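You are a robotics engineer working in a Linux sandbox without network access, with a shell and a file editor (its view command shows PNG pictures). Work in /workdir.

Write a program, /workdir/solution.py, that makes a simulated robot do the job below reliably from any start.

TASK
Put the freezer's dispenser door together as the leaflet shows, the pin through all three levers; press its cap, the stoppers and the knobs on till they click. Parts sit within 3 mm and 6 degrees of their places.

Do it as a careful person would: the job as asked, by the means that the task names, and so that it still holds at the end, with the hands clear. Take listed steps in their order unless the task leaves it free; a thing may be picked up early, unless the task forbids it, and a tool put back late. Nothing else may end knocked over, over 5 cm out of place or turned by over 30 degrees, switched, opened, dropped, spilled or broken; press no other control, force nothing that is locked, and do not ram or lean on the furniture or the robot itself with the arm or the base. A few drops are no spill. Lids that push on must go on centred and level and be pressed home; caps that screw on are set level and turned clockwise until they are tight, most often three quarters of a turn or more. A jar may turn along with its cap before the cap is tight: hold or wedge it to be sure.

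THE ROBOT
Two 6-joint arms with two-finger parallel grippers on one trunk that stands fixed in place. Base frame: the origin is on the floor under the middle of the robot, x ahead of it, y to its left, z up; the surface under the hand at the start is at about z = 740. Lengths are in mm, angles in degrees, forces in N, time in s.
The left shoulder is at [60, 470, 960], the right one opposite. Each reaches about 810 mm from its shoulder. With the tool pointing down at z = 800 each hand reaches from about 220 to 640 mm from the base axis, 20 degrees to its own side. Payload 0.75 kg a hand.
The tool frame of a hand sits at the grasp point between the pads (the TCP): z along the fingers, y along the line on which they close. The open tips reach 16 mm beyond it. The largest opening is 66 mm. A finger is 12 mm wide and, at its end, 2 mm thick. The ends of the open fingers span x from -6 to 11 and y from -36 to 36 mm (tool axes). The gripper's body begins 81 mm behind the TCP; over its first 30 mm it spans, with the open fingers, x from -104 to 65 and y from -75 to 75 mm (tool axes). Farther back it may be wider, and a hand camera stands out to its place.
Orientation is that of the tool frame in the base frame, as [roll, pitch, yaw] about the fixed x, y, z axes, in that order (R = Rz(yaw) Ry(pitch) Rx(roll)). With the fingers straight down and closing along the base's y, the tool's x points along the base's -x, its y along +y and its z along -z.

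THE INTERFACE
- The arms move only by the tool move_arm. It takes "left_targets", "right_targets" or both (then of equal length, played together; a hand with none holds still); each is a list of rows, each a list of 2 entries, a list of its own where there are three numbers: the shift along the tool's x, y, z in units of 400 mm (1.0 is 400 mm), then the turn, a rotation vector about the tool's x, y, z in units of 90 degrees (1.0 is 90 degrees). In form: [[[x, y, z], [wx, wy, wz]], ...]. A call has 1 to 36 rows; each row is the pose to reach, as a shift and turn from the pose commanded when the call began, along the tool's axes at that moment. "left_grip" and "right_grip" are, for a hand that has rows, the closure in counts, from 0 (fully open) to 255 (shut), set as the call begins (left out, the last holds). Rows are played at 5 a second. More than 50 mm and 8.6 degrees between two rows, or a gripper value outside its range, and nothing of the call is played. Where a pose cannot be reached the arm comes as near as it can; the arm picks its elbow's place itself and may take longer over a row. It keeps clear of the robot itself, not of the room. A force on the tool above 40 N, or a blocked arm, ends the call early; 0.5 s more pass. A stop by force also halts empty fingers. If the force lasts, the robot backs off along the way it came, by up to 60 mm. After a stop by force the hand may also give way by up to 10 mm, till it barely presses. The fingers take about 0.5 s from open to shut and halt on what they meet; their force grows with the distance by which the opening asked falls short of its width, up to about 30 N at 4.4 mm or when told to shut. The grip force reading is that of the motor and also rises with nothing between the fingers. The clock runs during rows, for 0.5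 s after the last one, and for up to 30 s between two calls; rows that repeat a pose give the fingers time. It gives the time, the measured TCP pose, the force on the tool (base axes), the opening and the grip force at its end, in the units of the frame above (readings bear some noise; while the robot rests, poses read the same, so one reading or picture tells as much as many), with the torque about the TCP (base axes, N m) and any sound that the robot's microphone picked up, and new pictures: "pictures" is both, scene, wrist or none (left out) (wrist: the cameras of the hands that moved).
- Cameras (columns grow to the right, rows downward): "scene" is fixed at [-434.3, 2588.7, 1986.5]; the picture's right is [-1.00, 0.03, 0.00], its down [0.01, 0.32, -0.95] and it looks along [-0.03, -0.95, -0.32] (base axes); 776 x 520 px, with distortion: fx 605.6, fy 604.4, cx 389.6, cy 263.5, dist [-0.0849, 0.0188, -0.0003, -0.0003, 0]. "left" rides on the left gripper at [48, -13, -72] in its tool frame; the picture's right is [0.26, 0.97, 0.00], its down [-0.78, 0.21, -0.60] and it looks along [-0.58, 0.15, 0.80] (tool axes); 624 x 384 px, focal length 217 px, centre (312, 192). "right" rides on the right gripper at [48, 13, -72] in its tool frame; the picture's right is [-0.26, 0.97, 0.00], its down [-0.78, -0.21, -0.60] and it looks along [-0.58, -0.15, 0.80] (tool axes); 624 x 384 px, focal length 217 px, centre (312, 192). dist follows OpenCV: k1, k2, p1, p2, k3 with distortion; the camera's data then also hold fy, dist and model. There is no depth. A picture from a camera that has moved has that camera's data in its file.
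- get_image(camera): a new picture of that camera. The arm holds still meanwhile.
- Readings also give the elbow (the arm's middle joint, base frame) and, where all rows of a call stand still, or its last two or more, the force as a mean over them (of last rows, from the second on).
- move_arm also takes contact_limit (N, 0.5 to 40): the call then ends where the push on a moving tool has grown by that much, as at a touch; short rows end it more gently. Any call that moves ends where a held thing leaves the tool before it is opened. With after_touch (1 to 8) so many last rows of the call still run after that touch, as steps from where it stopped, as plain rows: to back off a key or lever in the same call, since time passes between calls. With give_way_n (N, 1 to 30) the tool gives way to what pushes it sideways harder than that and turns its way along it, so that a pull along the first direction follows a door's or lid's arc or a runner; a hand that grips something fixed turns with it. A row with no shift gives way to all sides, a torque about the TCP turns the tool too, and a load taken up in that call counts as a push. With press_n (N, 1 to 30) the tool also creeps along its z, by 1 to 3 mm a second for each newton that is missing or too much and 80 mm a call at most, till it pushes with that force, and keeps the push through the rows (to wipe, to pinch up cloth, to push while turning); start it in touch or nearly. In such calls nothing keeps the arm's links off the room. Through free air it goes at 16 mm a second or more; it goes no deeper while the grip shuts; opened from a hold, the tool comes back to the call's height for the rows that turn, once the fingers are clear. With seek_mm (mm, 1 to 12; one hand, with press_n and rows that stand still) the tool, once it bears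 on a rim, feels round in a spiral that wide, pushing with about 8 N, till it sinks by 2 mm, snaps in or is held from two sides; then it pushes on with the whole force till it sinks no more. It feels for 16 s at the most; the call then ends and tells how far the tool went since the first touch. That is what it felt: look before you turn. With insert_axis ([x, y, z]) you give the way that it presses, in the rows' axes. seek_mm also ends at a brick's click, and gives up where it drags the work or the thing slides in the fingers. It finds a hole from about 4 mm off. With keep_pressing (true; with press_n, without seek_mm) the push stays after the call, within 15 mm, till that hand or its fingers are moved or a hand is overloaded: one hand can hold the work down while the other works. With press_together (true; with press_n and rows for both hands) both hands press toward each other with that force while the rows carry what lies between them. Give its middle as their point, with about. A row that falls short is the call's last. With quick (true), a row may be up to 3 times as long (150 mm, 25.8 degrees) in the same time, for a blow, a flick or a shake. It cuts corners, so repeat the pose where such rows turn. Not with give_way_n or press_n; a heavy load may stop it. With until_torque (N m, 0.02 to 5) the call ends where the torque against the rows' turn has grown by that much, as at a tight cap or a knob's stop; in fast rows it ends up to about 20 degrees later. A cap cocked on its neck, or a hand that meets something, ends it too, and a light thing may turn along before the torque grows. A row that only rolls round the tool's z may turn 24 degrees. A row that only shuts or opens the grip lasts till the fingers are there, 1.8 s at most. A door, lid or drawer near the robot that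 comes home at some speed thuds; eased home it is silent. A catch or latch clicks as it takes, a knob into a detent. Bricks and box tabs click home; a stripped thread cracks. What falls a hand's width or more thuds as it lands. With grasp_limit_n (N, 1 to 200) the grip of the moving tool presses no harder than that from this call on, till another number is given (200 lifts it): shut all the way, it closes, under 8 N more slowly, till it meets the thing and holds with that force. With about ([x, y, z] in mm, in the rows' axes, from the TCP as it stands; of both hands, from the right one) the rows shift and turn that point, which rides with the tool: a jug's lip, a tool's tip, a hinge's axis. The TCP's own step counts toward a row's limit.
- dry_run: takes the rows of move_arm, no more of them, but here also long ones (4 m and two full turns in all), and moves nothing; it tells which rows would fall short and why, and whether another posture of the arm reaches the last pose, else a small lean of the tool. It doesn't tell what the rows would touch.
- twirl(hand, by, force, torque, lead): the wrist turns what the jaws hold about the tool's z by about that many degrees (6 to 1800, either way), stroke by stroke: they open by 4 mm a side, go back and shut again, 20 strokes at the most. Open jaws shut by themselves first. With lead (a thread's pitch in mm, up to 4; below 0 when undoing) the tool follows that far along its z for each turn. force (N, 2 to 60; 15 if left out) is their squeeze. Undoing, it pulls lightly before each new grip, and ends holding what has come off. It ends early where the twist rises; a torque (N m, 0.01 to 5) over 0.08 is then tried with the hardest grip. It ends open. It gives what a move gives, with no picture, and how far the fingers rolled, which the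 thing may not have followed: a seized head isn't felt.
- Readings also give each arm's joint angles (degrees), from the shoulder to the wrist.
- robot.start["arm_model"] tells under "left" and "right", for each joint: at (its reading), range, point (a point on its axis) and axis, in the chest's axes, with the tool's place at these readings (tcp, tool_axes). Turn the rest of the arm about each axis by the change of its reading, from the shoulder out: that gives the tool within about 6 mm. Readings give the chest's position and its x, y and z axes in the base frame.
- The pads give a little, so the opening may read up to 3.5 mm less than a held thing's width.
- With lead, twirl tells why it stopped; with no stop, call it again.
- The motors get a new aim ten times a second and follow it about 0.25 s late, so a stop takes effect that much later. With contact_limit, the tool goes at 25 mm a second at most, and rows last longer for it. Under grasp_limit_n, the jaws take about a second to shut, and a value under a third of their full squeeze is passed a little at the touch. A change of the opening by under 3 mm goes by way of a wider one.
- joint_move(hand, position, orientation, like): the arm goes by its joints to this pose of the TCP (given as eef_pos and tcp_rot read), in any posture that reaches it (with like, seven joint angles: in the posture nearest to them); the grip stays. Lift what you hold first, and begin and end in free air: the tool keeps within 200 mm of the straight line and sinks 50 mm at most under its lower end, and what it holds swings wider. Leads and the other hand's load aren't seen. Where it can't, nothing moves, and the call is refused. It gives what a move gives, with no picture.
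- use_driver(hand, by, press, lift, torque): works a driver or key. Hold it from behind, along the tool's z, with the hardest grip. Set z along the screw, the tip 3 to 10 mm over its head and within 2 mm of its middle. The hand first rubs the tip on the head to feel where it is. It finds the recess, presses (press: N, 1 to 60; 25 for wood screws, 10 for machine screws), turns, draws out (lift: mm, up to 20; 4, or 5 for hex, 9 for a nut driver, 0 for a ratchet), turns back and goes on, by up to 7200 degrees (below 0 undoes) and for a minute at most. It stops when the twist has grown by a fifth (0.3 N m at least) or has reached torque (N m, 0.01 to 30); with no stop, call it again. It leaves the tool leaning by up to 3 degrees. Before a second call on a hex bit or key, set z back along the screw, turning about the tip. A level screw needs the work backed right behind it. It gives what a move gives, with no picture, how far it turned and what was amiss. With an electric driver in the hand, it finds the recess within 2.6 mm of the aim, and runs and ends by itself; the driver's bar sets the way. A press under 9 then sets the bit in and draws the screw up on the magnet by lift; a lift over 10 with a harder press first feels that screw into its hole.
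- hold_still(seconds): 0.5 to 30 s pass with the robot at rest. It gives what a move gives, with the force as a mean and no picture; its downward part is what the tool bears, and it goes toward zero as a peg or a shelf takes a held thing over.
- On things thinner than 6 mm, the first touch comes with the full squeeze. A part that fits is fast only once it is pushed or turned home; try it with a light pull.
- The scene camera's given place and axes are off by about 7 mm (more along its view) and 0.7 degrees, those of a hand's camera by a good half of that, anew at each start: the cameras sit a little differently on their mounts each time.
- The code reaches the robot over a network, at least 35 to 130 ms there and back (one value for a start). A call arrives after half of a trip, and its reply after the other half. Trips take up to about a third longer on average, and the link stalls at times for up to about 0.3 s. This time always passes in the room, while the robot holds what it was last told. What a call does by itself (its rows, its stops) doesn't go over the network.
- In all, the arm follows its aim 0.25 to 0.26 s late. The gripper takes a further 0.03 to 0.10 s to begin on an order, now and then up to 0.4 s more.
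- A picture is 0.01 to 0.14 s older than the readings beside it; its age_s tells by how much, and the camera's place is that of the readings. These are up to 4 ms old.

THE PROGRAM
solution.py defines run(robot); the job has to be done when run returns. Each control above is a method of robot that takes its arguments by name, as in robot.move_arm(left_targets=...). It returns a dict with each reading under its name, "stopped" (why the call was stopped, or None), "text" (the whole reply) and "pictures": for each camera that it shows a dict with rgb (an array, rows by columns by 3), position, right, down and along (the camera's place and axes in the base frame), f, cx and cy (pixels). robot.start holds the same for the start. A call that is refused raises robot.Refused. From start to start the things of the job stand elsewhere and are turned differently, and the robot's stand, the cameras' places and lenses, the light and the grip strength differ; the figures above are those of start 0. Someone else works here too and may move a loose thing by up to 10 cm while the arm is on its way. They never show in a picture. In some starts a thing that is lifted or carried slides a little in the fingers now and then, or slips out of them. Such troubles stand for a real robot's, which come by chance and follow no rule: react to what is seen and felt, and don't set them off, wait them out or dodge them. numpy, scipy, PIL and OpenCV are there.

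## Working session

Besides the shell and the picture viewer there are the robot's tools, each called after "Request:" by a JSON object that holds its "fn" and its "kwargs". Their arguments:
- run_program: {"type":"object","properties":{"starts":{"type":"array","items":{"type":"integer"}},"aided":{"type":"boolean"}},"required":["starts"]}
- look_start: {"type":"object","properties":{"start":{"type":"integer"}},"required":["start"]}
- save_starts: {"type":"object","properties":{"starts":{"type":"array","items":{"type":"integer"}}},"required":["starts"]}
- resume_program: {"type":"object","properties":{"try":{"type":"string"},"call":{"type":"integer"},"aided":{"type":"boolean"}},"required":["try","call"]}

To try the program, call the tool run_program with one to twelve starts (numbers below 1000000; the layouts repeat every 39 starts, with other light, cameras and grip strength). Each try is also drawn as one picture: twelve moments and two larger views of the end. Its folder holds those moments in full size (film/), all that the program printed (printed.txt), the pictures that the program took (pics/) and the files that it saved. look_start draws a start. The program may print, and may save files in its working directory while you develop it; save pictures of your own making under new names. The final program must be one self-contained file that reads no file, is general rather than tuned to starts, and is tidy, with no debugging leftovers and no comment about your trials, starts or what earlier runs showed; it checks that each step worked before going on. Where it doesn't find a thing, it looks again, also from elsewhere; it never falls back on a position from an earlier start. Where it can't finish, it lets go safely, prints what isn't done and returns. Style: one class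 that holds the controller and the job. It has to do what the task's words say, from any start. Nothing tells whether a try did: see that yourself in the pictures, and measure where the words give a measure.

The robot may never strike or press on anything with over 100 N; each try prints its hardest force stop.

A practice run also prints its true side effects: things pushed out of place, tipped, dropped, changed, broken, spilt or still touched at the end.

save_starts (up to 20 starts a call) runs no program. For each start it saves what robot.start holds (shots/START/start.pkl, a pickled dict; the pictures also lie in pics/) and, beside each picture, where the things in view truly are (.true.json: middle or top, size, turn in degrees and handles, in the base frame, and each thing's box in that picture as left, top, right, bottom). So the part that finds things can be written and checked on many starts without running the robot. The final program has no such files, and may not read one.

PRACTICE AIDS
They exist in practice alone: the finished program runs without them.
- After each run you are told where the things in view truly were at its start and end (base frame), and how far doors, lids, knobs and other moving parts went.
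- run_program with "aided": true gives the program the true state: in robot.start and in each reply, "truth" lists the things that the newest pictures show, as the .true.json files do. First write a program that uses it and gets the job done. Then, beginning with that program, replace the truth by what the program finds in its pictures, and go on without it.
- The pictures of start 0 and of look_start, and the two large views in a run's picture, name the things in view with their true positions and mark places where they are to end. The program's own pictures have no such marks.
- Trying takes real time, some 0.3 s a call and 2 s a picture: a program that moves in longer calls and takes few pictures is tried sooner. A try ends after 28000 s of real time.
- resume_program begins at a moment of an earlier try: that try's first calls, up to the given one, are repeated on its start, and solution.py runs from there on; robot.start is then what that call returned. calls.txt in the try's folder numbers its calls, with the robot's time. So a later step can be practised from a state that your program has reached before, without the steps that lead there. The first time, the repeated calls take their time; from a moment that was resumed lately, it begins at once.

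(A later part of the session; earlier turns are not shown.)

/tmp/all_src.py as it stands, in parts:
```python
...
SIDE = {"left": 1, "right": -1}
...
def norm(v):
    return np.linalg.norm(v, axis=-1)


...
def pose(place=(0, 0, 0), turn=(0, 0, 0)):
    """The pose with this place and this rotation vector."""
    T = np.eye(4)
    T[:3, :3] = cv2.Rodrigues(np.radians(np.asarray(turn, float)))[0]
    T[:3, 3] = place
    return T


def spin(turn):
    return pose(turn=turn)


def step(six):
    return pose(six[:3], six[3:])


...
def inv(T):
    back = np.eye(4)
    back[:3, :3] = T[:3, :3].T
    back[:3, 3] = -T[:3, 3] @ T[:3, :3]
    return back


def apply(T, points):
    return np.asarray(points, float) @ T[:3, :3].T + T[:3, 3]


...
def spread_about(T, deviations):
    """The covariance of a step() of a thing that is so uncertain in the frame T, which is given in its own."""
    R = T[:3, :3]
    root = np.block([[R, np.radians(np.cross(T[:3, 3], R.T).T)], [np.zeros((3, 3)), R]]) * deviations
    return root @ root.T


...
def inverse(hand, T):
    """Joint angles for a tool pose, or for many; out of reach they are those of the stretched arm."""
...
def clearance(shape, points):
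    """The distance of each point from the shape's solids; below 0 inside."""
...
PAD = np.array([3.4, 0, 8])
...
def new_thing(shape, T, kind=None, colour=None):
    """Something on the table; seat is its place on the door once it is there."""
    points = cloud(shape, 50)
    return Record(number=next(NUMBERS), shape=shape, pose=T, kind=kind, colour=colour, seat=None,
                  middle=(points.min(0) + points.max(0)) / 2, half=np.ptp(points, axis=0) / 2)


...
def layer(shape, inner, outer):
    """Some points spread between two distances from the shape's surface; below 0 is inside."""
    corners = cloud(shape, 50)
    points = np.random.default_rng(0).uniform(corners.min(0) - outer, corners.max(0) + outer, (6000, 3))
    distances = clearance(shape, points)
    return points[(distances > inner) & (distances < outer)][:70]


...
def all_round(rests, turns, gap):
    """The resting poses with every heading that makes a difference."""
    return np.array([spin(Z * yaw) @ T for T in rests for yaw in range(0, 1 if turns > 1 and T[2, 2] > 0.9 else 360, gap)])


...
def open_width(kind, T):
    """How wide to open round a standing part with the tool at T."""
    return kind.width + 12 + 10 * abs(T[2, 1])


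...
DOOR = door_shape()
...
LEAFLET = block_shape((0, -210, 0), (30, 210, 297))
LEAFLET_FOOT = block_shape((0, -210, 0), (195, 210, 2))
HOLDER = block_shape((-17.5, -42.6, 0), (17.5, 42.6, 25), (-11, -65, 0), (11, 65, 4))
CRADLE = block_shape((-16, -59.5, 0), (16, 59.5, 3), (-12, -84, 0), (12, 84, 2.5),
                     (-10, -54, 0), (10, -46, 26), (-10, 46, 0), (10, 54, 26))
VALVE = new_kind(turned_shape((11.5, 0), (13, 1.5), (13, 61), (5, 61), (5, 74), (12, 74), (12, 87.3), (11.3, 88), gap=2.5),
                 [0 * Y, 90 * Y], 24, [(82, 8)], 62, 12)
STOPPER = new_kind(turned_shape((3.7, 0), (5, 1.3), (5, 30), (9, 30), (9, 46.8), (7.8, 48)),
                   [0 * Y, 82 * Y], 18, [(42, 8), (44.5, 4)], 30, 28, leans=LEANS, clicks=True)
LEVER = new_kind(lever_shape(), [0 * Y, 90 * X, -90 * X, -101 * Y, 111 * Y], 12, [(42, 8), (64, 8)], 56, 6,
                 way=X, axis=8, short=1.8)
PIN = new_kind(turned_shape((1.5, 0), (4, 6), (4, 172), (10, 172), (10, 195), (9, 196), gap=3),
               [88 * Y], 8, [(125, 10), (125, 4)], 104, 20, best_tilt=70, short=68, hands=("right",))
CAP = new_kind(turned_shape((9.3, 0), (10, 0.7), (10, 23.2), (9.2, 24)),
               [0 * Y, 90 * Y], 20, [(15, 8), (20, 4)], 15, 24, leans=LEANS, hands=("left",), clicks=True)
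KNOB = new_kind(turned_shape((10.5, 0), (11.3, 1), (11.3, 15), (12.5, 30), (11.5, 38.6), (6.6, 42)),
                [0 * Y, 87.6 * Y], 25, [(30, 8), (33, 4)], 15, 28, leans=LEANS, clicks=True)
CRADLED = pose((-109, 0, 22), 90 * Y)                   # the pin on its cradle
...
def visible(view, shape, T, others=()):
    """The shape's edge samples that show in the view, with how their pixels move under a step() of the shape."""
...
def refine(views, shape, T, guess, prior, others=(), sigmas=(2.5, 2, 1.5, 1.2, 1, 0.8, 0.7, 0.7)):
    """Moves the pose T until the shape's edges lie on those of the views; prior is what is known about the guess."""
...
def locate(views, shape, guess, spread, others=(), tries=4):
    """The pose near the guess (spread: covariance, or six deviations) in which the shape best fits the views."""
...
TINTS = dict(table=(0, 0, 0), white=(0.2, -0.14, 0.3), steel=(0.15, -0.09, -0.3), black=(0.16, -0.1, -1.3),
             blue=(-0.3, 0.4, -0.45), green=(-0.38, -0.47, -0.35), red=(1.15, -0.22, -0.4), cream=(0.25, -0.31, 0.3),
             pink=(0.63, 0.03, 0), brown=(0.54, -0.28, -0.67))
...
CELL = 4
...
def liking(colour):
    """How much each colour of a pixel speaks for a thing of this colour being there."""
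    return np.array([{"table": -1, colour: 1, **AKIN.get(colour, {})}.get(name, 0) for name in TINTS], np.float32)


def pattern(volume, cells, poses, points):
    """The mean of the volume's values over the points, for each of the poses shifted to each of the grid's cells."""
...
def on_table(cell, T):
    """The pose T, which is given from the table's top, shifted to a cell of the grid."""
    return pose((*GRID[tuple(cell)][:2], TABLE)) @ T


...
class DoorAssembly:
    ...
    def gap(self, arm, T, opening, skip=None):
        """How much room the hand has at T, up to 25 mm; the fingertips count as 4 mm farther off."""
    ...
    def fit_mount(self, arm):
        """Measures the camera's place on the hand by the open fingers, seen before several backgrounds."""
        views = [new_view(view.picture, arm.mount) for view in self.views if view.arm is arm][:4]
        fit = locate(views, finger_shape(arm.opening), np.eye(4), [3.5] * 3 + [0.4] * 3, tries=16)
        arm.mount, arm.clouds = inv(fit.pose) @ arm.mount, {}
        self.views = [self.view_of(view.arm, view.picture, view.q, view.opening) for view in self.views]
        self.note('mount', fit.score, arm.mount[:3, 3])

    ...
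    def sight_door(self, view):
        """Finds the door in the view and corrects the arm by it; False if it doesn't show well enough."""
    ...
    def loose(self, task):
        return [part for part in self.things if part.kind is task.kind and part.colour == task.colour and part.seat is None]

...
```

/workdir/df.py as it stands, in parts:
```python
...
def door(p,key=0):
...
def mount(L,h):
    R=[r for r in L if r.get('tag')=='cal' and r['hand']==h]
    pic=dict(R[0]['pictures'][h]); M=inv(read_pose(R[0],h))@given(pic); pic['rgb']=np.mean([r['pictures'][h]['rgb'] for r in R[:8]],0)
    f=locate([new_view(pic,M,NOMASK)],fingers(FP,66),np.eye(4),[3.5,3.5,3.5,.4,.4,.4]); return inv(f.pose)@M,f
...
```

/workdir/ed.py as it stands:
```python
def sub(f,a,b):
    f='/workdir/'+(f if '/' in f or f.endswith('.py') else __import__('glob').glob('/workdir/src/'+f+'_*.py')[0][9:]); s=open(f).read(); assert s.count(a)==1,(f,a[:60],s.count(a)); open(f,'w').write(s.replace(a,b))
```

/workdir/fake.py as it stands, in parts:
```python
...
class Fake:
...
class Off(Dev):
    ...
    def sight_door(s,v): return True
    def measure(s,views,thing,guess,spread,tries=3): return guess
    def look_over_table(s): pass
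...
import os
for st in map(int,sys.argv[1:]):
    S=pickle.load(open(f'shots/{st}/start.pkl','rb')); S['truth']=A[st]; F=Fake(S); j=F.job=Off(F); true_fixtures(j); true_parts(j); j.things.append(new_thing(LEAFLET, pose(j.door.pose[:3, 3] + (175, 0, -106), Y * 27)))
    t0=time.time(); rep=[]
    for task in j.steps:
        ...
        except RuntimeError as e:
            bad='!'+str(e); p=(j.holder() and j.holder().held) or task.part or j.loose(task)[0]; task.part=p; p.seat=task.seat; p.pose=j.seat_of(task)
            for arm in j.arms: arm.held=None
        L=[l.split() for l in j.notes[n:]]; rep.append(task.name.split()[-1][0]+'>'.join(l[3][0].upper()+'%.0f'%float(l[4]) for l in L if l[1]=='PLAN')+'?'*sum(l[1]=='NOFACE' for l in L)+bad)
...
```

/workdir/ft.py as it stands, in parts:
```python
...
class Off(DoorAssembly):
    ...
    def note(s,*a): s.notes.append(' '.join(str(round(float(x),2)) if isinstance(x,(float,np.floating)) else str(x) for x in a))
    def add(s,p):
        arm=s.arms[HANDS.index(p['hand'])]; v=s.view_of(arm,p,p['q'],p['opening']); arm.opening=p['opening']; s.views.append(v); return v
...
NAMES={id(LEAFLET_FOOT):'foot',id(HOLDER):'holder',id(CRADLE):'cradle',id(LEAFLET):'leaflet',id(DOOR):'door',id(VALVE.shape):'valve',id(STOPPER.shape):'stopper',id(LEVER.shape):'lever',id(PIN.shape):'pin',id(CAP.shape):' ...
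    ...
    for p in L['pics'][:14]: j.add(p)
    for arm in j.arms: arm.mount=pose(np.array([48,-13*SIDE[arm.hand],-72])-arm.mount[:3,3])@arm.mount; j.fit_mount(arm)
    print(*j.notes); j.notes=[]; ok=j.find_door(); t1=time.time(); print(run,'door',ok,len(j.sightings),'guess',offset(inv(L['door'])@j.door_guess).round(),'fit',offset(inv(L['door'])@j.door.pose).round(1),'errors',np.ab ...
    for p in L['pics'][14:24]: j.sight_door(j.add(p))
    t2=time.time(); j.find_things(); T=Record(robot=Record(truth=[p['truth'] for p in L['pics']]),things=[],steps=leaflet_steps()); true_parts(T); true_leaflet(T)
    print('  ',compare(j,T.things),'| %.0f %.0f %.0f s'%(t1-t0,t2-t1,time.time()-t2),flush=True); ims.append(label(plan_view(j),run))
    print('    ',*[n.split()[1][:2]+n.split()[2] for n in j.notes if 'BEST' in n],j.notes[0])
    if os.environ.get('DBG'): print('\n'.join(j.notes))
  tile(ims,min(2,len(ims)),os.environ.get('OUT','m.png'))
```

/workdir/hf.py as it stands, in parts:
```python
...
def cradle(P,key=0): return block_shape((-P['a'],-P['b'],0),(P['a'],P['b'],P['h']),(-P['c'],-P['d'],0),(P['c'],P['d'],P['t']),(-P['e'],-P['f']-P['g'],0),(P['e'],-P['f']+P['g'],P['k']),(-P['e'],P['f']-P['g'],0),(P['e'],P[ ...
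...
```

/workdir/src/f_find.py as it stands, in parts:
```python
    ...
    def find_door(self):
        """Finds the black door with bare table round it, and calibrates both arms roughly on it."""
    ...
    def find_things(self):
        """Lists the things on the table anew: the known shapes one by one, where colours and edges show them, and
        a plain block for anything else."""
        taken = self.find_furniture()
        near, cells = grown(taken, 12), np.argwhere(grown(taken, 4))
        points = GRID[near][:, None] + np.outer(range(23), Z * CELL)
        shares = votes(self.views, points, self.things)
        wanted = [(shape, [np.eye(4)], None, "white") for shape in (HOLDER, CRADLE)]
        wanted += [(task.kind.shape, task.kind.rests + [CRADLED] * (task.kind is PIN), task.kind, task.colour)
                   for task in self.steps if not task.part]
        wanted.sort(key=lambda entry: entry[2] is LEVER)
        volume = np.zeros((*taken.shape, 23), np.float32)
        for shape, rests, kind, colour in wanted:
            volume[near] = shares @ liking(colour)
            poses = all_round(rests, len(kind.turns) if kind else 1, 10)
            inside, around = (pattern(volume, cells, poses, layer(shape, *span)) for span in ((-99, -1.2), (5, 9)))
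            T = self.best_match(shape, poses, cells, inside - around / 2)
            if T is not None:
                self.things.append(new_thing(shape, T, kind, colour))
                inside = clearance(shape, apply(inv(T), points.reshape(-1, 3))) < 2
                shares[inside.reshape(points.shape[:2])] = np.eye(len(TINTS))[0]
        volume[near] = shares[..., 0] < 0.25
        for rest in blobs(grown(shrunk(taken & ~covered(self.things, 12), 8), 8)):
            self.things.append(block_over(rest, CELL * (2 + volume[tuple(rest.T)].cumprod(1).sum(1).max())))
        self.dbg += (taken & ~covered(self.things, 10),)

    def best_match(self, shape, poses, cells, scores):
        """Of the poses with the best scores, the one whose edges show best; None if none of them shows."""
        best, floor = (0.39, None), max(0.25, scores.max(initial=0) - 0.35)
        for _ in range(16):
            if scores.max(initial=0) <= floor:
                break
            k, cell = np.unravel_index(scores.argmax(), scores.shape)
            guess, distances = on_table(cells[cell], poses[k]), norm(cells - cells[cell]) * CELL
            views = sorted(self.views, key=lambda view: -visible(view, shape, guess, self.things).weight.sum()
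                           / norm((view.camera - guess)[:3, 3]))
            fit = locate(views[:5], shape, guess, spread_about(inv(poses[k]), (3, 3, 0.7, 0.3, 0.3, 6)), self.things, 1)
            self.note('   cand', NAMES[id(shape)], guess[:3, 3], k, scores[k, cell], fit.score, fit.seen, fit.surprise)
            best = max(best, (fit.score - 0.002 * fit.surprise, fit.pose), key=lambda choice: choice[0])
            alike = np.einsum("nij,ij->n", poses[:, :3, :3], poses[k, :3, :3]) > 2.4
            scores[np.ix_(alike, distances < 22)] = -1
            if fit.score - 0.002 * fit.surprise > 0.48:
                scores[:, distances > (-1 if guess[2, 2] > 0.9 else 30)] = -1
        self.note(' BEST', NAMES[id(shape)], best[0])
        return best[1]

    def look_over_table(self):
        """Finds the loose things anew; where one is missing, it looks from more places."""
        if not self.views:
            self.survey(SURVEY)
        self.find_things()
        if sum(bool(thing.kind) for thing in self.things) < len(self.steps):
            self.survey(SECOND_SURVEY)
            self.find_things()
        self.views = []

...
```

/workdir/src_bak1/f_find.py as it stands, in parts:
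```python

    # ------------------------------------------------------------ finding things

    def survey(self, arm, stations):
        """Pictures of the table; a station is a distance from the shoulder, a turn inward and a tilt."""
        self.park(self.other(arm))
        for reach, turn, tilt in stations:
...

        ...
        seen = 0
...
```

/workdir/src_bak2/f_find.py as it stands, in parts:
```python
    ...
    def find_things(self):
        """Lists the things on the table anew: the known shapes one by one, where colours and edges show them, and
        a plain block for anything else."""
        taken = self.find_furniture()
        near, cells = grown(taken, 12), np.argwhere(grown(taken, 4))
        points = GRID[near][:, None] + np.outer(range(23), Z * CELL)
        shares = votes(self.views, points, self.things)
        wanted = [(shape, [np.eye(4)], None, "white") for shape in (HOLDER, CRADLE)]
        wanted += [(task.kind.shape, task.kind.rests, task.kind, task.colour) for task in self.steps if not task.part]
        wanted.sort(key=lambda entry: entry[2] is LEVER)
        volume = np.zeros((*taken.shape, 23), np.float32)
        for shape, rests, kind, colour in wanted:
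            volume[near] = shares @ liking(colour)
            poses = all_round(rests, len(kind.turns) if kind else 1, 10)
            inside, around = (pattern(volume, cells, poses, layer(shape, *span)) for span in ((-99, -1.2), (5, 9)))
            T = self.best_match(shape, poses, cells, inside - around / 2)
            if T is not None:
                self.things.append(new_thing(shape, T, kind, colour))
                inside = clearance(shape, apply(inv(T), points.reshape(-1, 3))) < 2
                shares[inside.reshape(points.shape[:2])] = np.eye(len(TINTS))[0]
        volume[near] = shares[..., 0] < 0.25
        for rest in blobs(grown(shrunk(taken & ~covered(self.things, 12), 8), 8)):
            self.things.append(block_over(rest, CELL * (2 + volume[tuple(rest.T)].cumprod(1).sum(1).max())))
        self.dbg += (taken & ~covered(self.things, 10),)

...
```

View /workdir/m.png

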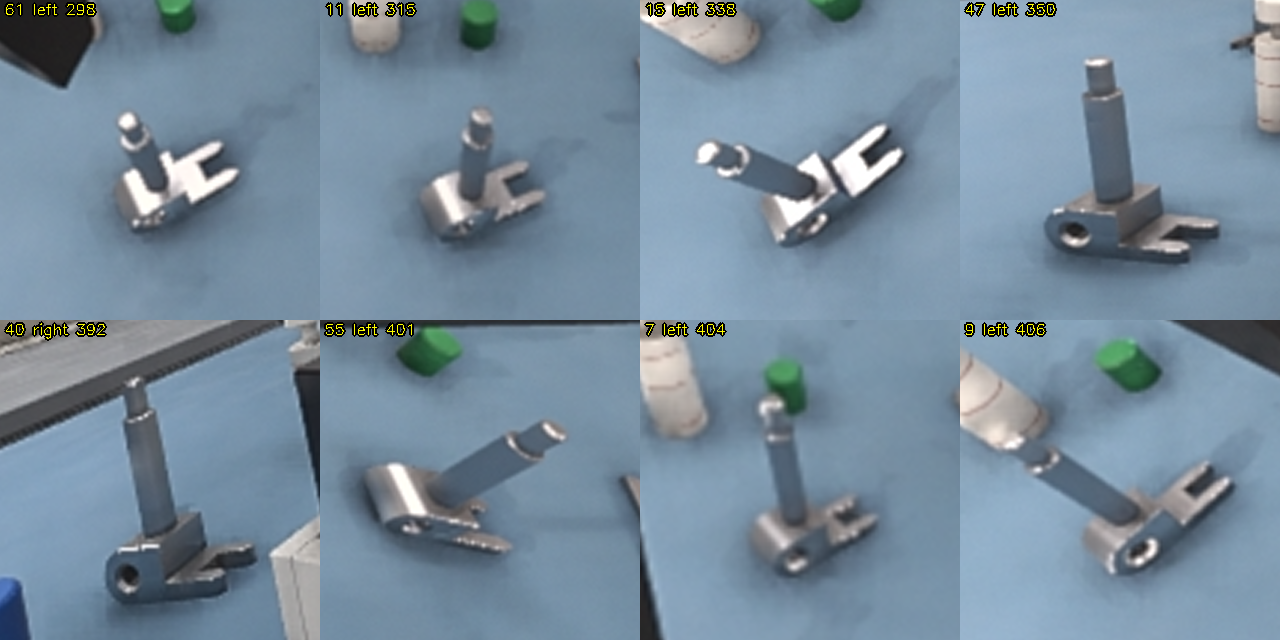

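```bash
cd /workdir && cat > t.py <<'E'
from ed import sub
s=open('src/f_find.py').read()
a=s.index("        volume = np.zeros((*taken.shape, 23)"); b=s.index("        volume[near] = shares[..., 0] < 0.25")
s=s[:a]+'''        volume = np.zeros((*taken.shape, 23), np.float32)
        for shape, rests, kind, colour in wanted:
            T = self.cradled_pin() if kind is PIN else None
            if T is None:
                volume[near] = shares @ liking(colour)
                poses = all_round(rests, len(kind.turns) if kind else 1, 10)
                inside, around = (pattern(volume, cells, poses, layer(shape, *span)) for span in ((-99, -1.2), (5, 9)))
                T = self.best_match(shape, poses, cells, inside - around / 2 - 0.08 * (poses[:, 2, 2:3] < 0.9))
            if T is not None:
                self.things.append(new_thing(shape, T, kind, colour))
                inside = clearance(shape, apply(inv(T), points.reshape(-1, 3))) < 2
                shares[inside.reshape(points.shape[:2])] = np.eye(len(TINTS))[0]
'''+s[b:]
a=s.index("    def best_match("); b=s.index("    def look_over_table")
s=s[:a]+'''    def match(self, shape, guess, spread):
        """How well the shape's edges show near the guess, in the views that have the most of it, and its pose there."""
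        views = sorted(self.views, key=lambda view: -visible(view, shape, guess, self.things).weight.sum()
                       / norm((view.camera - guess)[:3, 3]))[:5]
        fit = locate(views, shape, guess, spread, self.things, 1)
        alone = [refine([view], shape, fit.pose, fit.pose, np.diag([1, 1, 1, 25, 25, 25]), self.things, (1.2, 0.9, 0.7, 0.7))
                 for view in views]
        score = sum(one.score * one.seen for one in alone) / (fit.seen + 5) - 0.002 * fit.surprise
        self.note('   cand', NAMES[id(shape)], fit.pose[:3, 3], fit.pose[2, 2], fit.score - 0.002 * fit.surprise, score, fit.seen, fit.surprise)
        return score, fit.pose

    def cradled_pin(self):
        """The pin's pose if it lies on the cradle."""
        matches = [self.match(PIN.shape, thing.pose @ spin(Z * yaw) @ CRADLED, (1.5, 1.5, 6, 0.7, 0.7, 0.01))
                   for thing in self.things if thing.shape is CRADLE for yaw in (90, -90)]
        return max([(FOUND - 0.04, None)] + matches, key=lambda match: match[0])[1]

    def best_match(self, shape, poses, cells, scores):
        """Of the poses with the best scores, the one whose edges show best; None if none of them shows."""
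        best, floor = (FOUND, None), max(0.2, scores.max(initial=0) - 0.35)
        for _ in range(30):
            if scores.max(initial=0) <= floor:
                break
            k, cell = np.unravel_index(scores.argmax(), scores.shape)
            guess, distances = on_table(cells[cell], poses[k]), norm(cells - cells[cell]) * CELL
            match = self.match(shape, guess, spread_about(inv(poses[k]), (4, 4, 0.7, 0.3, 0.3, 10)))
            best = max(best, match, key=lambda match: match[0])
            alike = np.einsum("nij,ij->n", poses[:, :3, :3], poses[k, :3, :3]) > 2.8
            scores[np.ix_(alike, distances < 20)] = -1
            if match[0] > FOUND + 0.1:
                scores[:, distances > (-1 if guess[2, 2] > 0.9 else 30)] = -1
        self.note(' BEST', NAMES[id(shape)], best[0])
        return best[1]

'''+s[b:]
open('src/f_find.py','w').write(s)
sub('f',"wanted += [(task.kind.shape, task.kind.rests + [CRADLED] * (task.kind is PIN), task.kind, task.colour)\n                   for task in self.steps if not task.part]","wanted += [(task.kind.shape, task.kind.rests, task.kind, task.colour) for task in self.steps if not task.part]")
sub('e',"SLACK = ","FOUND = 0.42                                            # the share of a thing's edges that has to show\nSLACK = ")
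s=open('ft.py').read()
a=s.index("    for arm in j.arms: arm.mount=pose("); b=s.index("    t2=time.time()")
s=s[:a]+'''    cache='/tmp/ft_%s.pkl'%run; t1=t0
    if os.path.exists(cache):
        j.errors,j.door_guess,j.left.mount,j.right.mount=pickle.load(open(cache,'rb')); j.door=new_thing(DOOR,j.door_guess@step(j.errors[-6:])); j.things=[j.door]; j.views=[]
        for p in L['pics']: j.add(p)
    else:
        for arm in j.arms: arm.mount=pose(np.array([48,-13*SIDE[arm.hand],-72])-arm.mount[:3,3])@arm.mount; j.fit_mount(arm)
        j.notes=[]; ok=j.find_door(); t1=time.time()
        for p in L['pics'][14:24]: j.sight_door(j.add(p))
        pickle.dump((j.errors,j.door_guess,j.left.mount,j.right.mount),open(cache,'wb'))
'''+s[b:]
s=s.replace("print('  ',compare","print(run,compare").replace("    if os.environ.get('DBG')","    open('/tmp/ft_%s.txt'%run,'w').write('\\n'.join(j.notes)); pickle.dump([(NAMES[id(t.shape)],apply(t.pose,t.middle),t.pose) for t in T.things],open('/tmp/ft_%s.tr'%run,'wb'))\n    if os.environ.get('DBG')")
open('ft.py','w').write(s)
E
python t.py && export OMP_NUM_THREADS=1 && (OUT=m0.png python ft.py 016_start0 019_start40 019_start42 019_start43 019_start52 019_start62 019_start66 019_start72 > p0.txt 2>&1 & OUT=m1.png python ft.py 019_start75 021_start5 021_start15 021_start19 021_start26 021_start28 021_start34 021_start35 > p1.txt 2>&1; wait); cat p0.txt p1.txt | cut -c1-260
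```

```text
016_start0 va3 le3 va3 le3 va3 le2 pi3 kn4 kn3 kn4 st2 st4 ca2 ho3 cr4 le5 EXTRA block [ 770. -588.] [288.  92. 330.] | 9 3 39 s
     ho0.6 cr0.48 va0.54 va0.52 va0.51 st0.56 st0.52 ca0.58 kn0.53 kn0.55 kn0.6 le0.58 le0.51 le0.45 leaflet 1.69
019_start40 va2 le4 va3 le3 va3 le3 pi4 kn3 kn3 kn3 st2 ca3 st3 ho3 cr4 le4 EXTRA block [ 762. -580.] [108. 288. 330.] | 9 3 27 s
     ho0.58 cr0.48 va0.55 va0.56 va0.52 st0.53 st0.45 ca0.57 kn0.58 kn0.55 kn0.56 le0.55 le0.55 le0.5 leaflet 1.76
019_start42 va5 le4 va5 le4 va5 le4 pi3 kn4 kn4 kn4 st4 ca4 st4 ho3 cr4 le5 EXTRA block [ 784. -678.] [104. 236. 330.] EXTRA block [ 684. -476.] [22. 18. 36.] | 9 4 17 s
     ho0.56 cr0.45 va0.54 va0.55 va0.5 st0.52 st0.51 ca0.6 kn0.53 kn0.56 kn0.6 le0.52 le0.52 le0.54 leaflet 1.75
019_start43 va5 le5 va5 le6 va4 le5 pi4 kn4 kn4 st4 ca5 kn4 st3 ho4 cr5 BAD le8 EXTRA block [ 762. -678.] [288. 104. 330.] EXTRA block [ 712. -572.] [28. 28. 36.] | 9 4 19 s
     ho0.59 cr0.5 va0.58 va0.59 va0.53 st0.57 st0.54 ca0.63 kn0.55 kn0.53 kn0.61 le0.55 le0.57 le0.53 leaflet 1.8
019_start52 va3 le3 va4 le3 va3 le3 pi3 kn3 kn3 kn2 st3 st3 ca3 ho2 cr3 le0 EXTRA block [ 718. -632.] [100. 296. 330.] | 10 4 18 s
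     ho0.59 cr0.49 va0.55 va0.59 va0.57 st0.55 st0.55 ca0.62 kn0.6 kn0.57 kn0.61 le0.57 le0.58 le0.54 leaflet 1.71
019_start62 va5 le4 va3 le4 va3 le4 pi2 kn3 kn2 st1 st3 ca3 kn3 ho3 cr1 le5 EXTRA block [ 764. -686.] [104. 292. 330.] | 10 4 42 s
     ho0.57 cr0.47 va0.53 va0.56 va0.54 st0.55 st0.47 ca0.58 kn0.57 kn0.53 kn0.58 le0.54 le0.51 le0.5 leaflet 1.73
019_start66 va7 le2 va4 le5 va7 le6 pi5 kn6 kn7 kn4 st7 st6 ca4 ho7 cr7 BAD le10 EXTRA block [ 772. -672.] [108. 292. 330.] | 10 4 38 s
     ho0.57 cr0.51 va0.57 va0.59 va0.52 st0.53 st0.53 ca0.6 kn0.6 kn0.55 kn0.61 le0.59 le0.57 le0.51 leaflet 1.78
019_start72 va1 le2 va2 le2 va4 le3 pi2 kn3 kn3 kn3 st3 st2 ca2 ho3 cr3 BAD le10 EXTRA block [ 760. -680.] [108. 284. 330.] | 10 4 24 s
     ho0.55 cr0.46 va0.5 va0.57 va0.48 st0.57 st0.49 ca0.6 kn0.54 kn0.53 kn0.58 le0.56 le0.53 le0.56 leaflet 1.74
019_start75 va1 le1 va1 le1 va1 le2 pi2 kn1 kn1 kn1 st2 st2 ca1 ho2 cr2 le1 EXTRA block [ 716. -628.] [108. 284. 330.] EXTRA block [ 216. -428.] [22. 18. 20.] | 9 3 16 s
     ho0.61 cr0.49 va0.58 va0.57 va0.57 st0.54 st0.54 ca0.57 kn0.58 kn0.55 kn0.6 le0.52 le0.53 le0.55 leaflet 1.8
021_start5 va5 le4 va5 le3 va5 le5 pi5 kn8 kn7 kn3 st4 st6 ca5 ho6 cr6 BAD le9 EXTRA block [ 812. -528.] [108. 268. 330.] | 10 3 16 s
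     ho0.57 cr0.5 va0.61 va0.52 va0.53 st0.56 st0.56 ca0.56 kn0.55 kn0.57 kn0.61 le0.58 le0.56 le0.59 leaflet 1.61
021_start15 va3 le5 va3 le4 va4 le4 pi3 kn3 kn4 kn3 st3 st4 ca4 ho3 cr4 le5 EXTRA block [ 806. -532.] [280. 108. 330.] | 10 3 62 s
     ho0.58 cr0.47 va0.51 va0.56 va0.5 st0.51 st0.49 ca0.58 kn0.57 kn0.51 kn0.57 le0.51 le0.49 le0.43 leaflet 1.79
021_start19 va2 le4 va5 le4 va4 le4 pi7 kn6 kn5 st4 st6 ca3 kn7 ho6 cr7 le3 EXTRA block [ 824. -680.] [108. 284. 330.] | 10 4 60 s
     ho0.59 cr0.45 va0.54 va0.58 va0.52 st0.55 st0.54 ca0.59 kn0.59 kn0.57 kn0.58 le0.51 le0.5 le0.5 leaflet 1.74
021_start26 va8 BAD le8 va6 BAD le11 BAD va10 BAD le9 pi4 kn6 kn7 kn7 st5 st8 ca7 ho5 cr5 BAD le11 EXTRA block [ 794. -623.] [247. 108. 330.] | 11 4 16 s
     ho0.6 cr0.46 va0.55 va0.55 va0.55 st0.55 st0.54 ca0.58 kn0.56 kn0.55 kn0.6 le0.54 le0.57 le0.56 leaflet 1.75
021_start28 va7 le7 va4 le3 va6 le5 pi3 kn3 kn4 kn2 st5 st5 ca5 ho3 cr1 BAD le8 EXTRA block [ 794. -538.] [248. 104. 330.] EXTRA block [ 946. -516.] [ 52.  32. 100.] | 10 4 44 s
     ho0.58 cr0.49 va0.53 va0.57 va0.48 st0.54 st0.54 ca0.59 kn0.57 kn0.55 kn0.6 le0.57 le0.6 le0.51 leaflet 1.76
021_start34 BAD va9 le7 va7 le7 va7 le6 pi5 kn7 kn5 kn5 st4 st5 BAD ca8 ho5 cr2 le5 EXTRA block [ 720. -726.] [104. 300. 330.] | 10 4 48 s
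     ho0.53 cr0.45 va0.53 va0.57 va0.47 st0.52 st0.51 ca0.61 kn0.49 kn0.54 kn0.58 le0.54 le0.52 le0.5 leaflet 1.61
021_start35 va4 le4 va5 le4 va4 le3 pi4 kn4 kn4 kn3 st3 st3 ca4 ho3 cr3 le5 EXTRA block [ 762. -684.] [108. 288. 330.] | 8 3 43 s
     ho0.59 cr0.45 va0.53 va0.52 va0.52 st0.47 st0.47 ca0.59 kn0.6 kn0.54 kn0.59 le0.51 le0.48 le0.43 leaflet 1.73
```

```bash
cd /workdir && cat > t.py <<'E'
import glob,pickle,re,numpy as np,collections
T=collections.defaultdict(list);F=collections.defaultdict(list)
for f in sorted(glob.glob('/tmp/ft_*.txt')):
    tr=pickle.load(open(f[:-3]+'tr','rb')); best={}
    for l in open(f):
        m=re.match(r'\s*cand (\w+) \[(.*)\] (\S+) (\S+) (\S+) (\S+) (\S+)',l)
        if not m: continue
        nm=m[1]; P=np.array(m[2].split(),float); up,a,b,seen=map(float,m.groups()[2:6])
        c=[(np.linalg.norm(P-t[2][:3,3]),k) for k,t in enumerate(tr) if t[0]==nm and abs(t[2][2,2]-up)<.3]; d,k=min(c,default=(99,0))
        if d<13: best[nm,k]=max(best.get((nm,k),(0,0)),(b,a))
        else: F[nm].append((b,a,round(d),f[8:-4],int(seen)))
    for (nm,k),v in best.items(): T[nm].append(v)
for nm in T:
    t=np.array(T[nm]); print(nm,'true new',np.sort(t[:,0])[:4],'old',np.sort(t[:,1])[:4],'| false new',sorted(F[nm])[::-1][:3],'old',sorted(x[1] for x in F[nm])[::-1][:3])
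E
python t.py
```

```text
holder true new [0.53 0.55 0.56 0.57] old [0.53 0.56 0.58 0.59] | false new [(0.34, 0.35, 161, '019_start43', 383), (0.33, 0.32, 152, '019_start75', 395), (0.29, 0.3, 160, '021_start34', 372)] old [0.35, 0.32, 0.3]
cradle true new [0.45 0.45 0.45 0.45] old [0.44 0.44 0.44 0.44] | false new [(0.37, 0.37, 23, '019_start72', 548), (0.36, 0.37, 25, '019_start66', 591), (0.35, 0.36, 13, '021_start28', 596)] old [0.37, 0.37, 0.36]
valve true new [0.47 0.48 0.48 0.5 ] old [0.4  0.46 0.46 0.48] | false new [(0.33, 0.33, 99, '021_start35', 332), (0.32, 0.33, 99, '021_start35', 390), (0.32, 0.3, 99, '019_start72', 321)] old [0.33, 0.33, 0.3]
stopper true new [0.45 0.47 0.47 0.47] old [0.48 0.5  0.5  0.51] | false new [] old []
pin true new [0.44 0.45 0.47 0.49] old [0.45 0.47 0.49 0.49] | false new [(0.41, 0.42, 217, '019_start52', 424), (0.4, 0.42, 224, '019_start43', 446), (0.4, 0.41, 217, '019_start66', 445)] old [0.42, 0.42, 0.41]
cap true new [0.56 0.57 0.57 0.58] old [0.56 0.58 0.6  0.61] | false new [] old []
knob true new [0.49 0.51 0.53 0.53] old [0.44 0.49 0.53 0.54] | false new [] old []
lever true new [0.43 0.43 0.45 0.48] old [0.43 0.44 0.44 0.45] | false new [(0.44, 0.43, 15, '019_start52', 780), (0.4, 0.41, 14, '019_start43', 769), (0.38, 0.38, 15, '021_start35', 719)] old [0.43, 0.41, 0.38]
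```

```bash
cd /workdir && cat > t.py <<'E'
from ed import sub
sub('f',"score = sum(one.score * one.seen for one in alone) / (fit.seen + 5)","score = sum(one.score * (one.seen + 5) for one in alone) / (fit.seen + 5)")
sub('ft.py',"    if os.environ.get('DBG')","    pickle.dump(dict(things=[(NAMES.get(id(t.shape)),t.shape if id(t.shape) not in NAMES else None,t.pose,t.colour) for t in j.things],spots=j.spots,errors=j.errors,mounts=[a.mount for a in j.arms]),open('/workdir/maps/%s.pkl'%run,'wb'))\n    if os.environ.get('DBG')")
s=open('fake.py').read()
s=s.replace("def measure(s,views,thing,guess,spread,tries=3): return guess","def measure(s,views,thing,guess,*spreads): return guess")
a=s.index("for st in map(int"); b=s.index("    t0=time.time(); rep=[]")
s=s[:a]+'''BY={v:k for k,v in NAMES.items()}; SH={id(x):x for x in (LEAFLET_FOOT,HOLDER,CRADLE,LEAFLET,DOOR)}; KI={NAMES[id(k.shape)]:k for k in (VALVE,STOPPER,LEVER,PIN,CAP,KNOB)}
def setup(st):
    S=pickle.load(open('shots/%d/start.pkl'%(int(st.split('start')[-1])%39),'rb')); F=Fake(S); j=F.job=Off(F); M=pickle.load(open(glob.glob('maps/*%s.pkl'%st)[0],'rb'))
    j.things=[new_thing(KI[n].shape if n in KI else sh or SH[BY[n]],T,KI.get(n),c if n in KI else None) for n,sh,T,c in M['things']]; j.door=j.things[0]; j.spots=M['spots']; j.errors=M['errors']
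    for a,m in zip(j.arms,M['mounts']): a.mount=m
    return F,j
for st in sys.argv[1:] if __name__=='__main__' else ():
    F,j=setup(st)
'''+s[b:]
s=s.replace("for arm in j.arms: arm.held=None","for arm in j.arms: arm.held=None; arm.stays=False").replace("'!'+str(e);","'!'+str(e)[:22]+str((j.loose(task)[0].pose-j.door.pose)[:2,3].round());")
open('fake.py','w').write(s)
E
python t.py && mkdir -p maps && export OMP_NUM_THREADS=1 && (OUT=m0.png python ft.py 016_start0 019_start40 019_start42 019_start43 019_start52 019_start62 019_start66 019_start72 > p0.txt 2>&1 & OUT=m1.png python ft.py 019_start75 021_start5 021_start15 021_start19 021_start26 021_start28 021_start34 021_start35 > p1.txt 2>&1; wait); grep -hE "MISS|/[0-9]|rror" p0.txt p1.txt | cut -c1-200; grep -ho "| .*" p0.txt p1.txt | tr '\n' ' '
```

```text
| 0 0 27 s | 0 0 20 s | 0 0 18 s | 0 0 21 s | 0 0 20 s | 0 0 19 s | 0 0 23 s | 0 0 25 s | 0 0 16 s | 0 0 18 s | 0 0 54 s | 0 0 20 s | 0 0 19 s | 0 0 24 s | 0 0 41 s | 0 0 44 s 
```

```bash
cd /workdir && export OMP_NUM_THREADS=1 && (timeout 560 python fake.py start42 start43 start66 start72 start75 start0 > p0.txt 2>&1 & timeout 560 python fake.py start5 start15 start19 start26 start28 start34 start35 > p1.txt 2>&1; wait); cat p0.txt p1.txt | cut -c1-330
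```

```text
start42 vL3 vL9 vR5 sR5 sR11 lR0 lL5 lL9>R0 pR3 cR12>L3 kR1 kR0 kR0 margin 2.8 89 52s
start43 vL1 vL3 vL9>R0 sR2 sR2 lL1!the fingers missed the[-31. 446.] lL4!the fingers missed the[114. 113.] lL8!the fingers missed the[-66. 290.] pR4!the fingers missed the[-124. -128.] cL4 kR0 kR0 kR0 margin 7.7 82 49s
start66 vL1 vL3 vL9>R0 sR3 sR2 lL0!the fingers missed the[-182.   88.] lL3!the fingers missed the[127. 107.] lL9!the fingers missed the[-14. 361.] pR4!the fingers missed the[-123. -129.] cL11!the fingers missed the[-96. -66.] kR9 kR0 kR0 margin 4.2 168 46s
start72 vR2 vR2 vL9>R0 sR2 sR2 lR0 lL9>R0 lL11>R0 pR5!the fingers missed the[-124. -128.] cL3 kR9 kR0 kR0 margin 5.3 271 53s
start75 vL0 vL0 vR0 sR2 sR2 lL0 lL0 lL3 pR4 cR29!the fingers missed the[99. -5.] kR1 kR0 kR0 margin 2.5 206 55s
start0 vL0 vL0 vL1 sL3 sR2 lL0 lL0 lL2 pR5!the fingers missed the[-124. -128.] cL4 kR1 kR0 kR0 margin 8.6 154 48s
start5 vL0 vL0 vL3 sL2 sR9 lL0!the fingers missed the[-107.  420.] lL0!the fingers missed the[124. -24.] lL3 pR5!the fingers missed the[-123. -129.] cL3 kR5 kR2 kL1 margin 2.3 197 42s
start15 vL0 vL0 vL3 sR11>L2 sR3 lL0 lL0 lL11!the fingers missed the[188. 184.] pR5 cL3 kR4 k!no hand can get at the[ 94. -63.] kR1 margin 8.4 112 46s
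start19 vR0 vL9!the fingers missed the[109. 193.] vL9>R0 sL4!the fingers missed the[  86. -167.] sR2 lL1!the fingers missed the[ 69. 330.] lL5!the fingers missed the[130. 132.] lL9!the fingers missed the[  1. 341.] pR5!the fingers missed the[-124. -130.] cL3!the fingers missed the[-145.  202.] kR3 k!no hand can get at the[131.  
start26 vL1!the fingers missed the[157. 329.] vR0 vR3 sL4!the fingers missed the[-170.  -75.] s!no hand can get at the[82. 72.] lL0!the fingers missed the[ 90. 284.] lL3 lL9!the fingers missed the[-161.  269.] pR4 cL3!the fingers missed the[-40. 242.] kR29 k!no hand can get at the[131.   1.] kR0 margin 5.1 136 38s
start28 vL0 vL0 vL2 sR19!the fingers missed the[118. -60.] sR17!the fingers missed the[ 263. -394.] lL0!the fingers missed the[209. 419.] lL0 lL1 pR5!the fingers missed the[-125. -127.] cL3 kL2 kR2 kR1 margin 1.1 63 41s
start34 vL1!the fingers missed the[-70. 404.] vL4!the fingers missed the[178. 148.] vR4 sR1 sR2 lL1!the fingers missed the[-20. 297.] lR1 lR2 pR4!the fingers missed the[-124. -129.] cL4 kL6!the fingers missed the[101.  99.] kR1 kR0 margin 5.5 193 47s
start35 vL1 vL4 vR3 sR2 sR2 lR0 lL3 lL9>R0 pR5 cL3 kR2 kR11 kR0 margin 1.2 282 51s
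```

```bash
cd /workdir && sed -i "s/; j.errors=M\['errors'\]//" fake.py && export OMP_NUM_THREADS=1 && (timeout 560 python fake.py start43 start66 start72 start75 start5 > p0.txt 2>&1 & timeout 560 python fake.py start15 start19 start26 start28 start34 > p1.txt 2>&1; wait); cat p0.txt p1.txt | cut -c1-330
```

```text
start43 vL1 vL3 vL9>R0 sR2 sR2 lL1 lL3 lL15>R0 pR4 cL4 kR0 kR0 kR0 margin 5.4 82 56s
start66 vL1 vL3 vL9>R0 sR3 sR2 lL0 lR1 lL17>R0 pR4 cL11 kR9 kR0 kR0 margin 4.1 239 58s
start72 vR1 vR2 vL9>R0 sR2 sR2 lR0 lL9>R0 lL11>R0 pR5 cL3 kR9 kR0 kR0 margin 5.6 292 54s
start75 vR0 vL0 vL2 sR2 sR2 lL0 lL0 lL2 pR4 cR29>L3 kR1 kR0 kR0 margin 2.4 207 61s
start5 vL0 vL0 vL3 sL2 sR9 lL0 lL0 l!no hand can get at the[124. -24.] pR5 cL3 kR5 kR2 kL1 margin 1.5 221 44s
start15 vL0 vL0 vL3 sR11>L2 sR3 lL0 lL0 lL11>R0 pR5 cL3 kR4 k!no hand can get at the[ 94. -63.] kR1 margin 7.2 110 50s
start19 vR0 vL9 vL9>R0 sL4 sR2 lL1 lL5 lL23>R0 pR4 cL3 kR3 k!no hand can get at the[131.  45.] kR0 margin 2.8 172 50s
start26 vL1 vR0 vR3 sL4 s!no hand can get at the[82. 72.] lL0 lL2 lL9>R0 pR4 cL3 kR29 k!no hand can get at the[131.   1.] kR0 margin 5.0 230 46s
start28 vL0 vL0 vL1 sR19>L2 s!no hand can get at the[118. -60.] lL0 lL0 lL10>R1 pR5 cL3 kL2 kR2 kR1 margin 1.5 65 49s
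start34 vL1 vL4 vL9>R0 sR1 sR2 lL1 lR1 lR2 pR4 cL4 kL6 kR1 kR0 margin 5.1 258 53s
```

```bash
cd /workdir && python - <<'E'
import pickle
S=pickle.load(open('shots/0/start.pkl','rb'))
m=S['arm_model']['right']
print({k:v for k,v in m.items() if k!='joints'} if isinstance(m,dict) else m)
for j in (m['joints'] if isinstance(m,dict) and 'joints' in m else []): print(j)
E
grep -h "at its end\|stretched" runs/0*/texts.txt | cut -c1-200 | head -5
```

```text
{'at': [53.54, 24.19, 0.0, 66.08, 0.02, 91.11, 53.22], 'range': [[-175.0, 175.0], [-104.0, 70.0], [0.0, 0.0], [2.0, 178.0], [-175.0, 175.0], [-105.0, 126.0], [-175.0, 175.0]], 'point': [[60.0, -470.0, -48.1], [60.0, -470.0, 0.0], [60.0, -470.0, 0.0], [165.3, -327.4, 249.3], [284.2, -166.6, 248.3], [343.6, -86.2, 247.8], [342.1, -88.2, 143.1]], 'axis': [[0.0, 0.0, 1.0], [-0.8043, 0.5942, 0.0], [0.0, 0.0, 0.0], [-0.8043, 0.5942, 0.0], [0.5942, 0.8043, -0.0047], [-0.8043, 0.5942, 0.0004], [-0.0147, -0.0192, -0.9997]], 'slides': [False, False, False, False, False, False, False], 'tcp': [340.7, -90.0, 48.2], 'tool_axes': [[-0.9999, -0.0047, 0.014], [-0.0049, 0.9998, -0.0191], [-0.0139, -0.0192, -0.9997]]}
```

```bash
cd /workdir && cat > hs.py <<'E'
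from fake import *
cases=[('start5','lever',(124,-24)),('start15','knob',(94,-63)),('start19','knob',(131,45)),('start26','stopper',(82,72)),('start26','knob',(131,1)),('start28','stopper',(118,-60))]
G={'lever':[(42,8),(64,8),(70,4)],'knob':[(30,8),(33,4),(36,2.5)],'stopper':[(42,8),(44.5,4),(45.5,2.5)]}
for st,nm,xy in cases[int(sys.argv[1])::2]:
    F,j=setup(st); k=KI[nm]; part=min((t for t in j.things if t.kind is k),key=lambda t:norm((t.pose-j.door.pose)[:2,3]-xy))
    order=[VALVE,STOPPER,LEVER,PIN,CAP,KNOB]
    j.things=[t for t in j.things if not t.kind or order.index(t.kind)>=order.index(k)]
    for task in j.steps:
        if order.index(task.kind)<order.index(k): j.things.append(new_thing(task.kind.shape,j.door.pose@task.seat))
    base=apply(part.pose,(8*(nm=='lever'),0,0)); print(st,nm,base.round())
    for lim in (67,70):
      for h,d in G[nm]:
        row=[]
        for lean in (0,15,28,40,50):
            best=(-99,)
            for arm in j.arms:
                C=[(hd,t,s) for hd in range(-180,180,4) for t in range(20,75,2) for s in ((1,-1) if lean else (1,))]
                Ts=np.array([spin(Z*hd) for hd in range(-180,180,4)])[:,None]@np.array([spin(X*lean*s)@spin(Y*(180-t))@pose((-PAD[0],0,d-16)) for t in range(20,75,2) for s in ((1,-1) if lean else (1,))]); Ts=pose(base+Z*h)@Ts.reshape(-1,4,4)
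                q=inverse(arm.hand,Ts); ok=(q[:,1]<lim)&(q[:,2]>(18 if lim==67 else 15))&(q[:,4]>7)&(abs(q[:,3])<168)&(abs(q[:,5])<170)
                for i in np.flatnonzero(ok):
                    best=max(best,(round(j.gap(arm,Ts[i],open_width(k,Ts[i]),part)),arm.hand[0],*C[i][:2]))
            row.append('%s'%(best,))
        print('  ',lim,h,d,*row,flush=True)
E
export OMP_NUM_THREADS=1 && (python hs.py 0 > p0.txt 2>&1 & python hs.py 1 > p1.txt 2>&1; wait); cat p0.txt p1.txt | tr -d "'" | cut -c1-200
```

```text
Traceback (most recent call last):
  File "/workdir/hs.py", line 7, in <module>
    j.things=[t for t in j.things if not t.kind or order.index(t.kind)>=order.index(k)]
                                                                        ~~~~~~~~~~~^^^
ValueError: operands could not be broadcast together with shapes (277,14) (397,14) 
Traceback (most recent call last):
  File "/workdir/hs.py", line 7, in <module>
    j.things=[t for t in j.things if not t.kind or order.index(t.kind)>=order.index(k)]
                                                                        ~~~~~~~~~~~^^^
ValueError: operands could not be broadcast together with shapes (277,14) (207,14) 
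```

```bash
cd /workdir && sed -i 's/order=\[VALVE,STOPPER,LEVER,PIN,CAP,KNOB\]/order=list(map(id,[VALVE,STOPPER,LEVER,PIN,CAP,KNOB]))/; s/order.index(t.kind)/order.index(id(t.kind))/; s/order.index(k)/order.index(id(k))/g; s/order.index(task.kind)/order.index(id(task.kind))/' hs.py && export OMP_NUM_THREADS=1 && (python hs.py 0 > p0.txt 2>&1 & python hs.py 1 > p1.txt 2>&1; wait); cat p0.txt p1.txt | tr -d "'" | cut -c1-200
```

```text
start5 lever [645.  21. 740.]
   67 42 8 (-14, l, -36, 50) (-5, l, -36, 52) (-6, l, -28, 50) (-5, l, -20, 46) (-9, l, 12, 24)
   67 64 8 (-4, l, -48, 54) (-4, l, -36, 52) (-4, l, -32, 48) (-2, l, 8, 26) (0, l, 8, 22)
   67 70 4 (0, l, -60, 56) (-3, l, -48, 44) (-1, l, -8, 36) (6, l, 4, 26) (7, l, 4, 22)
   70 42 8 (-8, l, -32, 46) (-4, l, -40, 48) (-4, l, -32, 48) (-4, l, 8, 26) (-4, l, 4, 24)
   70 64 8 (-2, l, -52, 46) (-4, l, -28, 42) (-3, l, 0, 34) (5, l, 8, 22) (2, l, 8, 20)
   70 70 4 (6, l, -64, 52) (-1, l, -60, 62) (2, l, 4, 32) (12, l, 4, 22) (10, l, 4, 20)
start19 knob [656. -53. 740.]
   67 30 8 (-10, r, 36, 46) (-4, r, 36, 50) (-4, r, 24, 46) (-4, r, 8, 36) (-8, r, -8, 24)
   67 33 4 (-5, r, 32, 44) (-1, r, 36, 46) (-1, r, 32, 48) (-2, r, 16, 38) (-3, r, -4, 24)
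   67 36 2.5 (-4, r, 36, 42) (-1, r, 36, 46) (-1, r, 24, 42) (0, r, 12, 34) (-3, r, -8, 20)
   70 30 8 (-5, r, 24, 44) (1, r, 32, 42) (2, r, 36, 48) (2, r, 16, 36) (-3, r, 0, 26)
   70 33 4 (-4, r, 48, 42) (1, r, 40, 44) (3, r, 24, 38) (3, r, 16, 34) (0, r, 12, 32)
   70 36 2.5 (-3, r, 44, 40) (1, r, 40, 44) (2, r, 24, 38) (4, r, 12, 30) (3, r, 0, 22)
start26 knob [647. -44. 740.]
   67 30 8 (-10, r, 32, 46) (-4, r, 36, 50) (-4, r, 28, 46) (-4, r, 20, 44) (-4, r, 16, 44)
   67 33 4 (-5, r, 32, 44) (-4, r, 48, 54) (-4, r, 40, 54) (-3, r, 0, 30) (-4, r, 24, 50)
   67 36 2.5 (-4, r, 32, 42) (-3, r, 40, 46) (-3, r, 40, 52) (1, r, -8, 22) (-4, r, 28, 54)
   70 30 8 (-4, r, 28, 42) (-3, r, 44, 50) (-3, r, 40, 50) (0, r, -8, 22) (-3, r, -4, 24)
   70 33 4 (-4, r, 44, 40) (-1, r, 44, 46) (-2, r, 4, 30) (1, r, -8, 20) (-3, r, 24, 44)
   70 36 2.5 (-3, r, 48, 40) (-1, r, 44, 44) (-1, r, 44, 50) (3, r, -8, 20) (-3, r, 0, 20)
start15 knob [611. -11. 740.]
   67 30 8 (-9, r, 64, 60) (-5, r, 68, 68) (-5, r, 40, 48) (-4, r, 28, 44) (-4, r, 100, 46)
   67 33 4 (-4, r, 68, 62) (-4, r, 76, 62) (-3, r, 48, 54) (-3, r, 24, 40) (-3, r, 28, 46)
   67 36 2.5 (-4, r, 68, 58) (-4, r, 60, 70) (-4, r, 52, 62) (-2, r, 32, 42) (1, r, 28, 42)
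   70 30 8 (-3, r, 68, 70) (-4, r, 80, 60) (-3, r, 52, 58) (-3, r, 88, 62) (-2, r, 124, 30)
   70 33 4 (-4, r, 72, 68) (-3, r, 84, 48) (-3, r, 56, 60) (-2, r, 40, 46) (0, r, 32, 44)
   70 36 2.5 (-4, r, 72, 70) (-3, r, 64, 56) (-3, r, 60, 64) (0, r, 36, 42) (1, r, 36, 46)
start26 stopper [598.  27. 740.]
   67 42 8 (-3, l, -68, 40) (-3, l, -60, 70) (-3, l, -16, 24) (2, l, -16, 22) (4, l, -16, 24)
   67 44.5 4 (-2, l, -76, 66) (-2, l, -60, 58) (0, l, -12, 22) (4, l, -16, 22) (7, l, -16, 22)
   67 45.5 2.5 (1, l, -80, 60) (-2, l, -60, 56) (2, l, -16, 22) (5, l, -12, 20) (8, l, -16, 22)
   70 42 8 (-1, l, -80, 50) (-3, l, -60, 70) (-2, l, -16, 22) (3, l, -16, 20) (6, l, -16, 20)
   70 44.5 4 (1, l, -80, 62) (-2, l, -60, 58) (2, l, -12, 20) (6, l, -16, 20) (8, l, -16, 20)
   70 45.5 2.5 (4, l, -84, 58) (-2, l, -60, 56) (4, l, -16, 20) (7, l, -16, 20) (9, l, -16, 20)
start28 stopper [641. -13. 740.]
   67 42 8 (-17, r, 40, 52) (-7, r, 36, 54) (-4, r, 36, 60) (-7, r, 80, 52) (-5, r, 108, 26)
   67 44.5 4 (-12, r, 40, 48) (-5, r, 44, 54) (-4, r, 40, 62) (-4, r, 92, 40) (-4, r, 116, 22)
   67 45.5 2.5 (-10, r, 44, 48) (-4, r, 40, 52) (-4, r, 44, 64) (-3, r, 92, 44) (-4, r, 120, 20)
   70 42 8 (-10, r, 60, 66) (-4, r, 36, 48) (-4, r, 44, 60) (-3, r, 96, 34) (-4, r, 120, 22)
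   70 44.5 4 (-7, r, 60, 72) (-2, r, 48, 52) (-3, r, 84, 48) (-2, r, 84, 56) (-1, r, 124, 20)
   70 45.5 2.5 (-3, r, 64, 66) (-1, r, 48, 52) (-3, r, 84, 50) (-2, r, 80, 62) (0, r, 100, 48)
```

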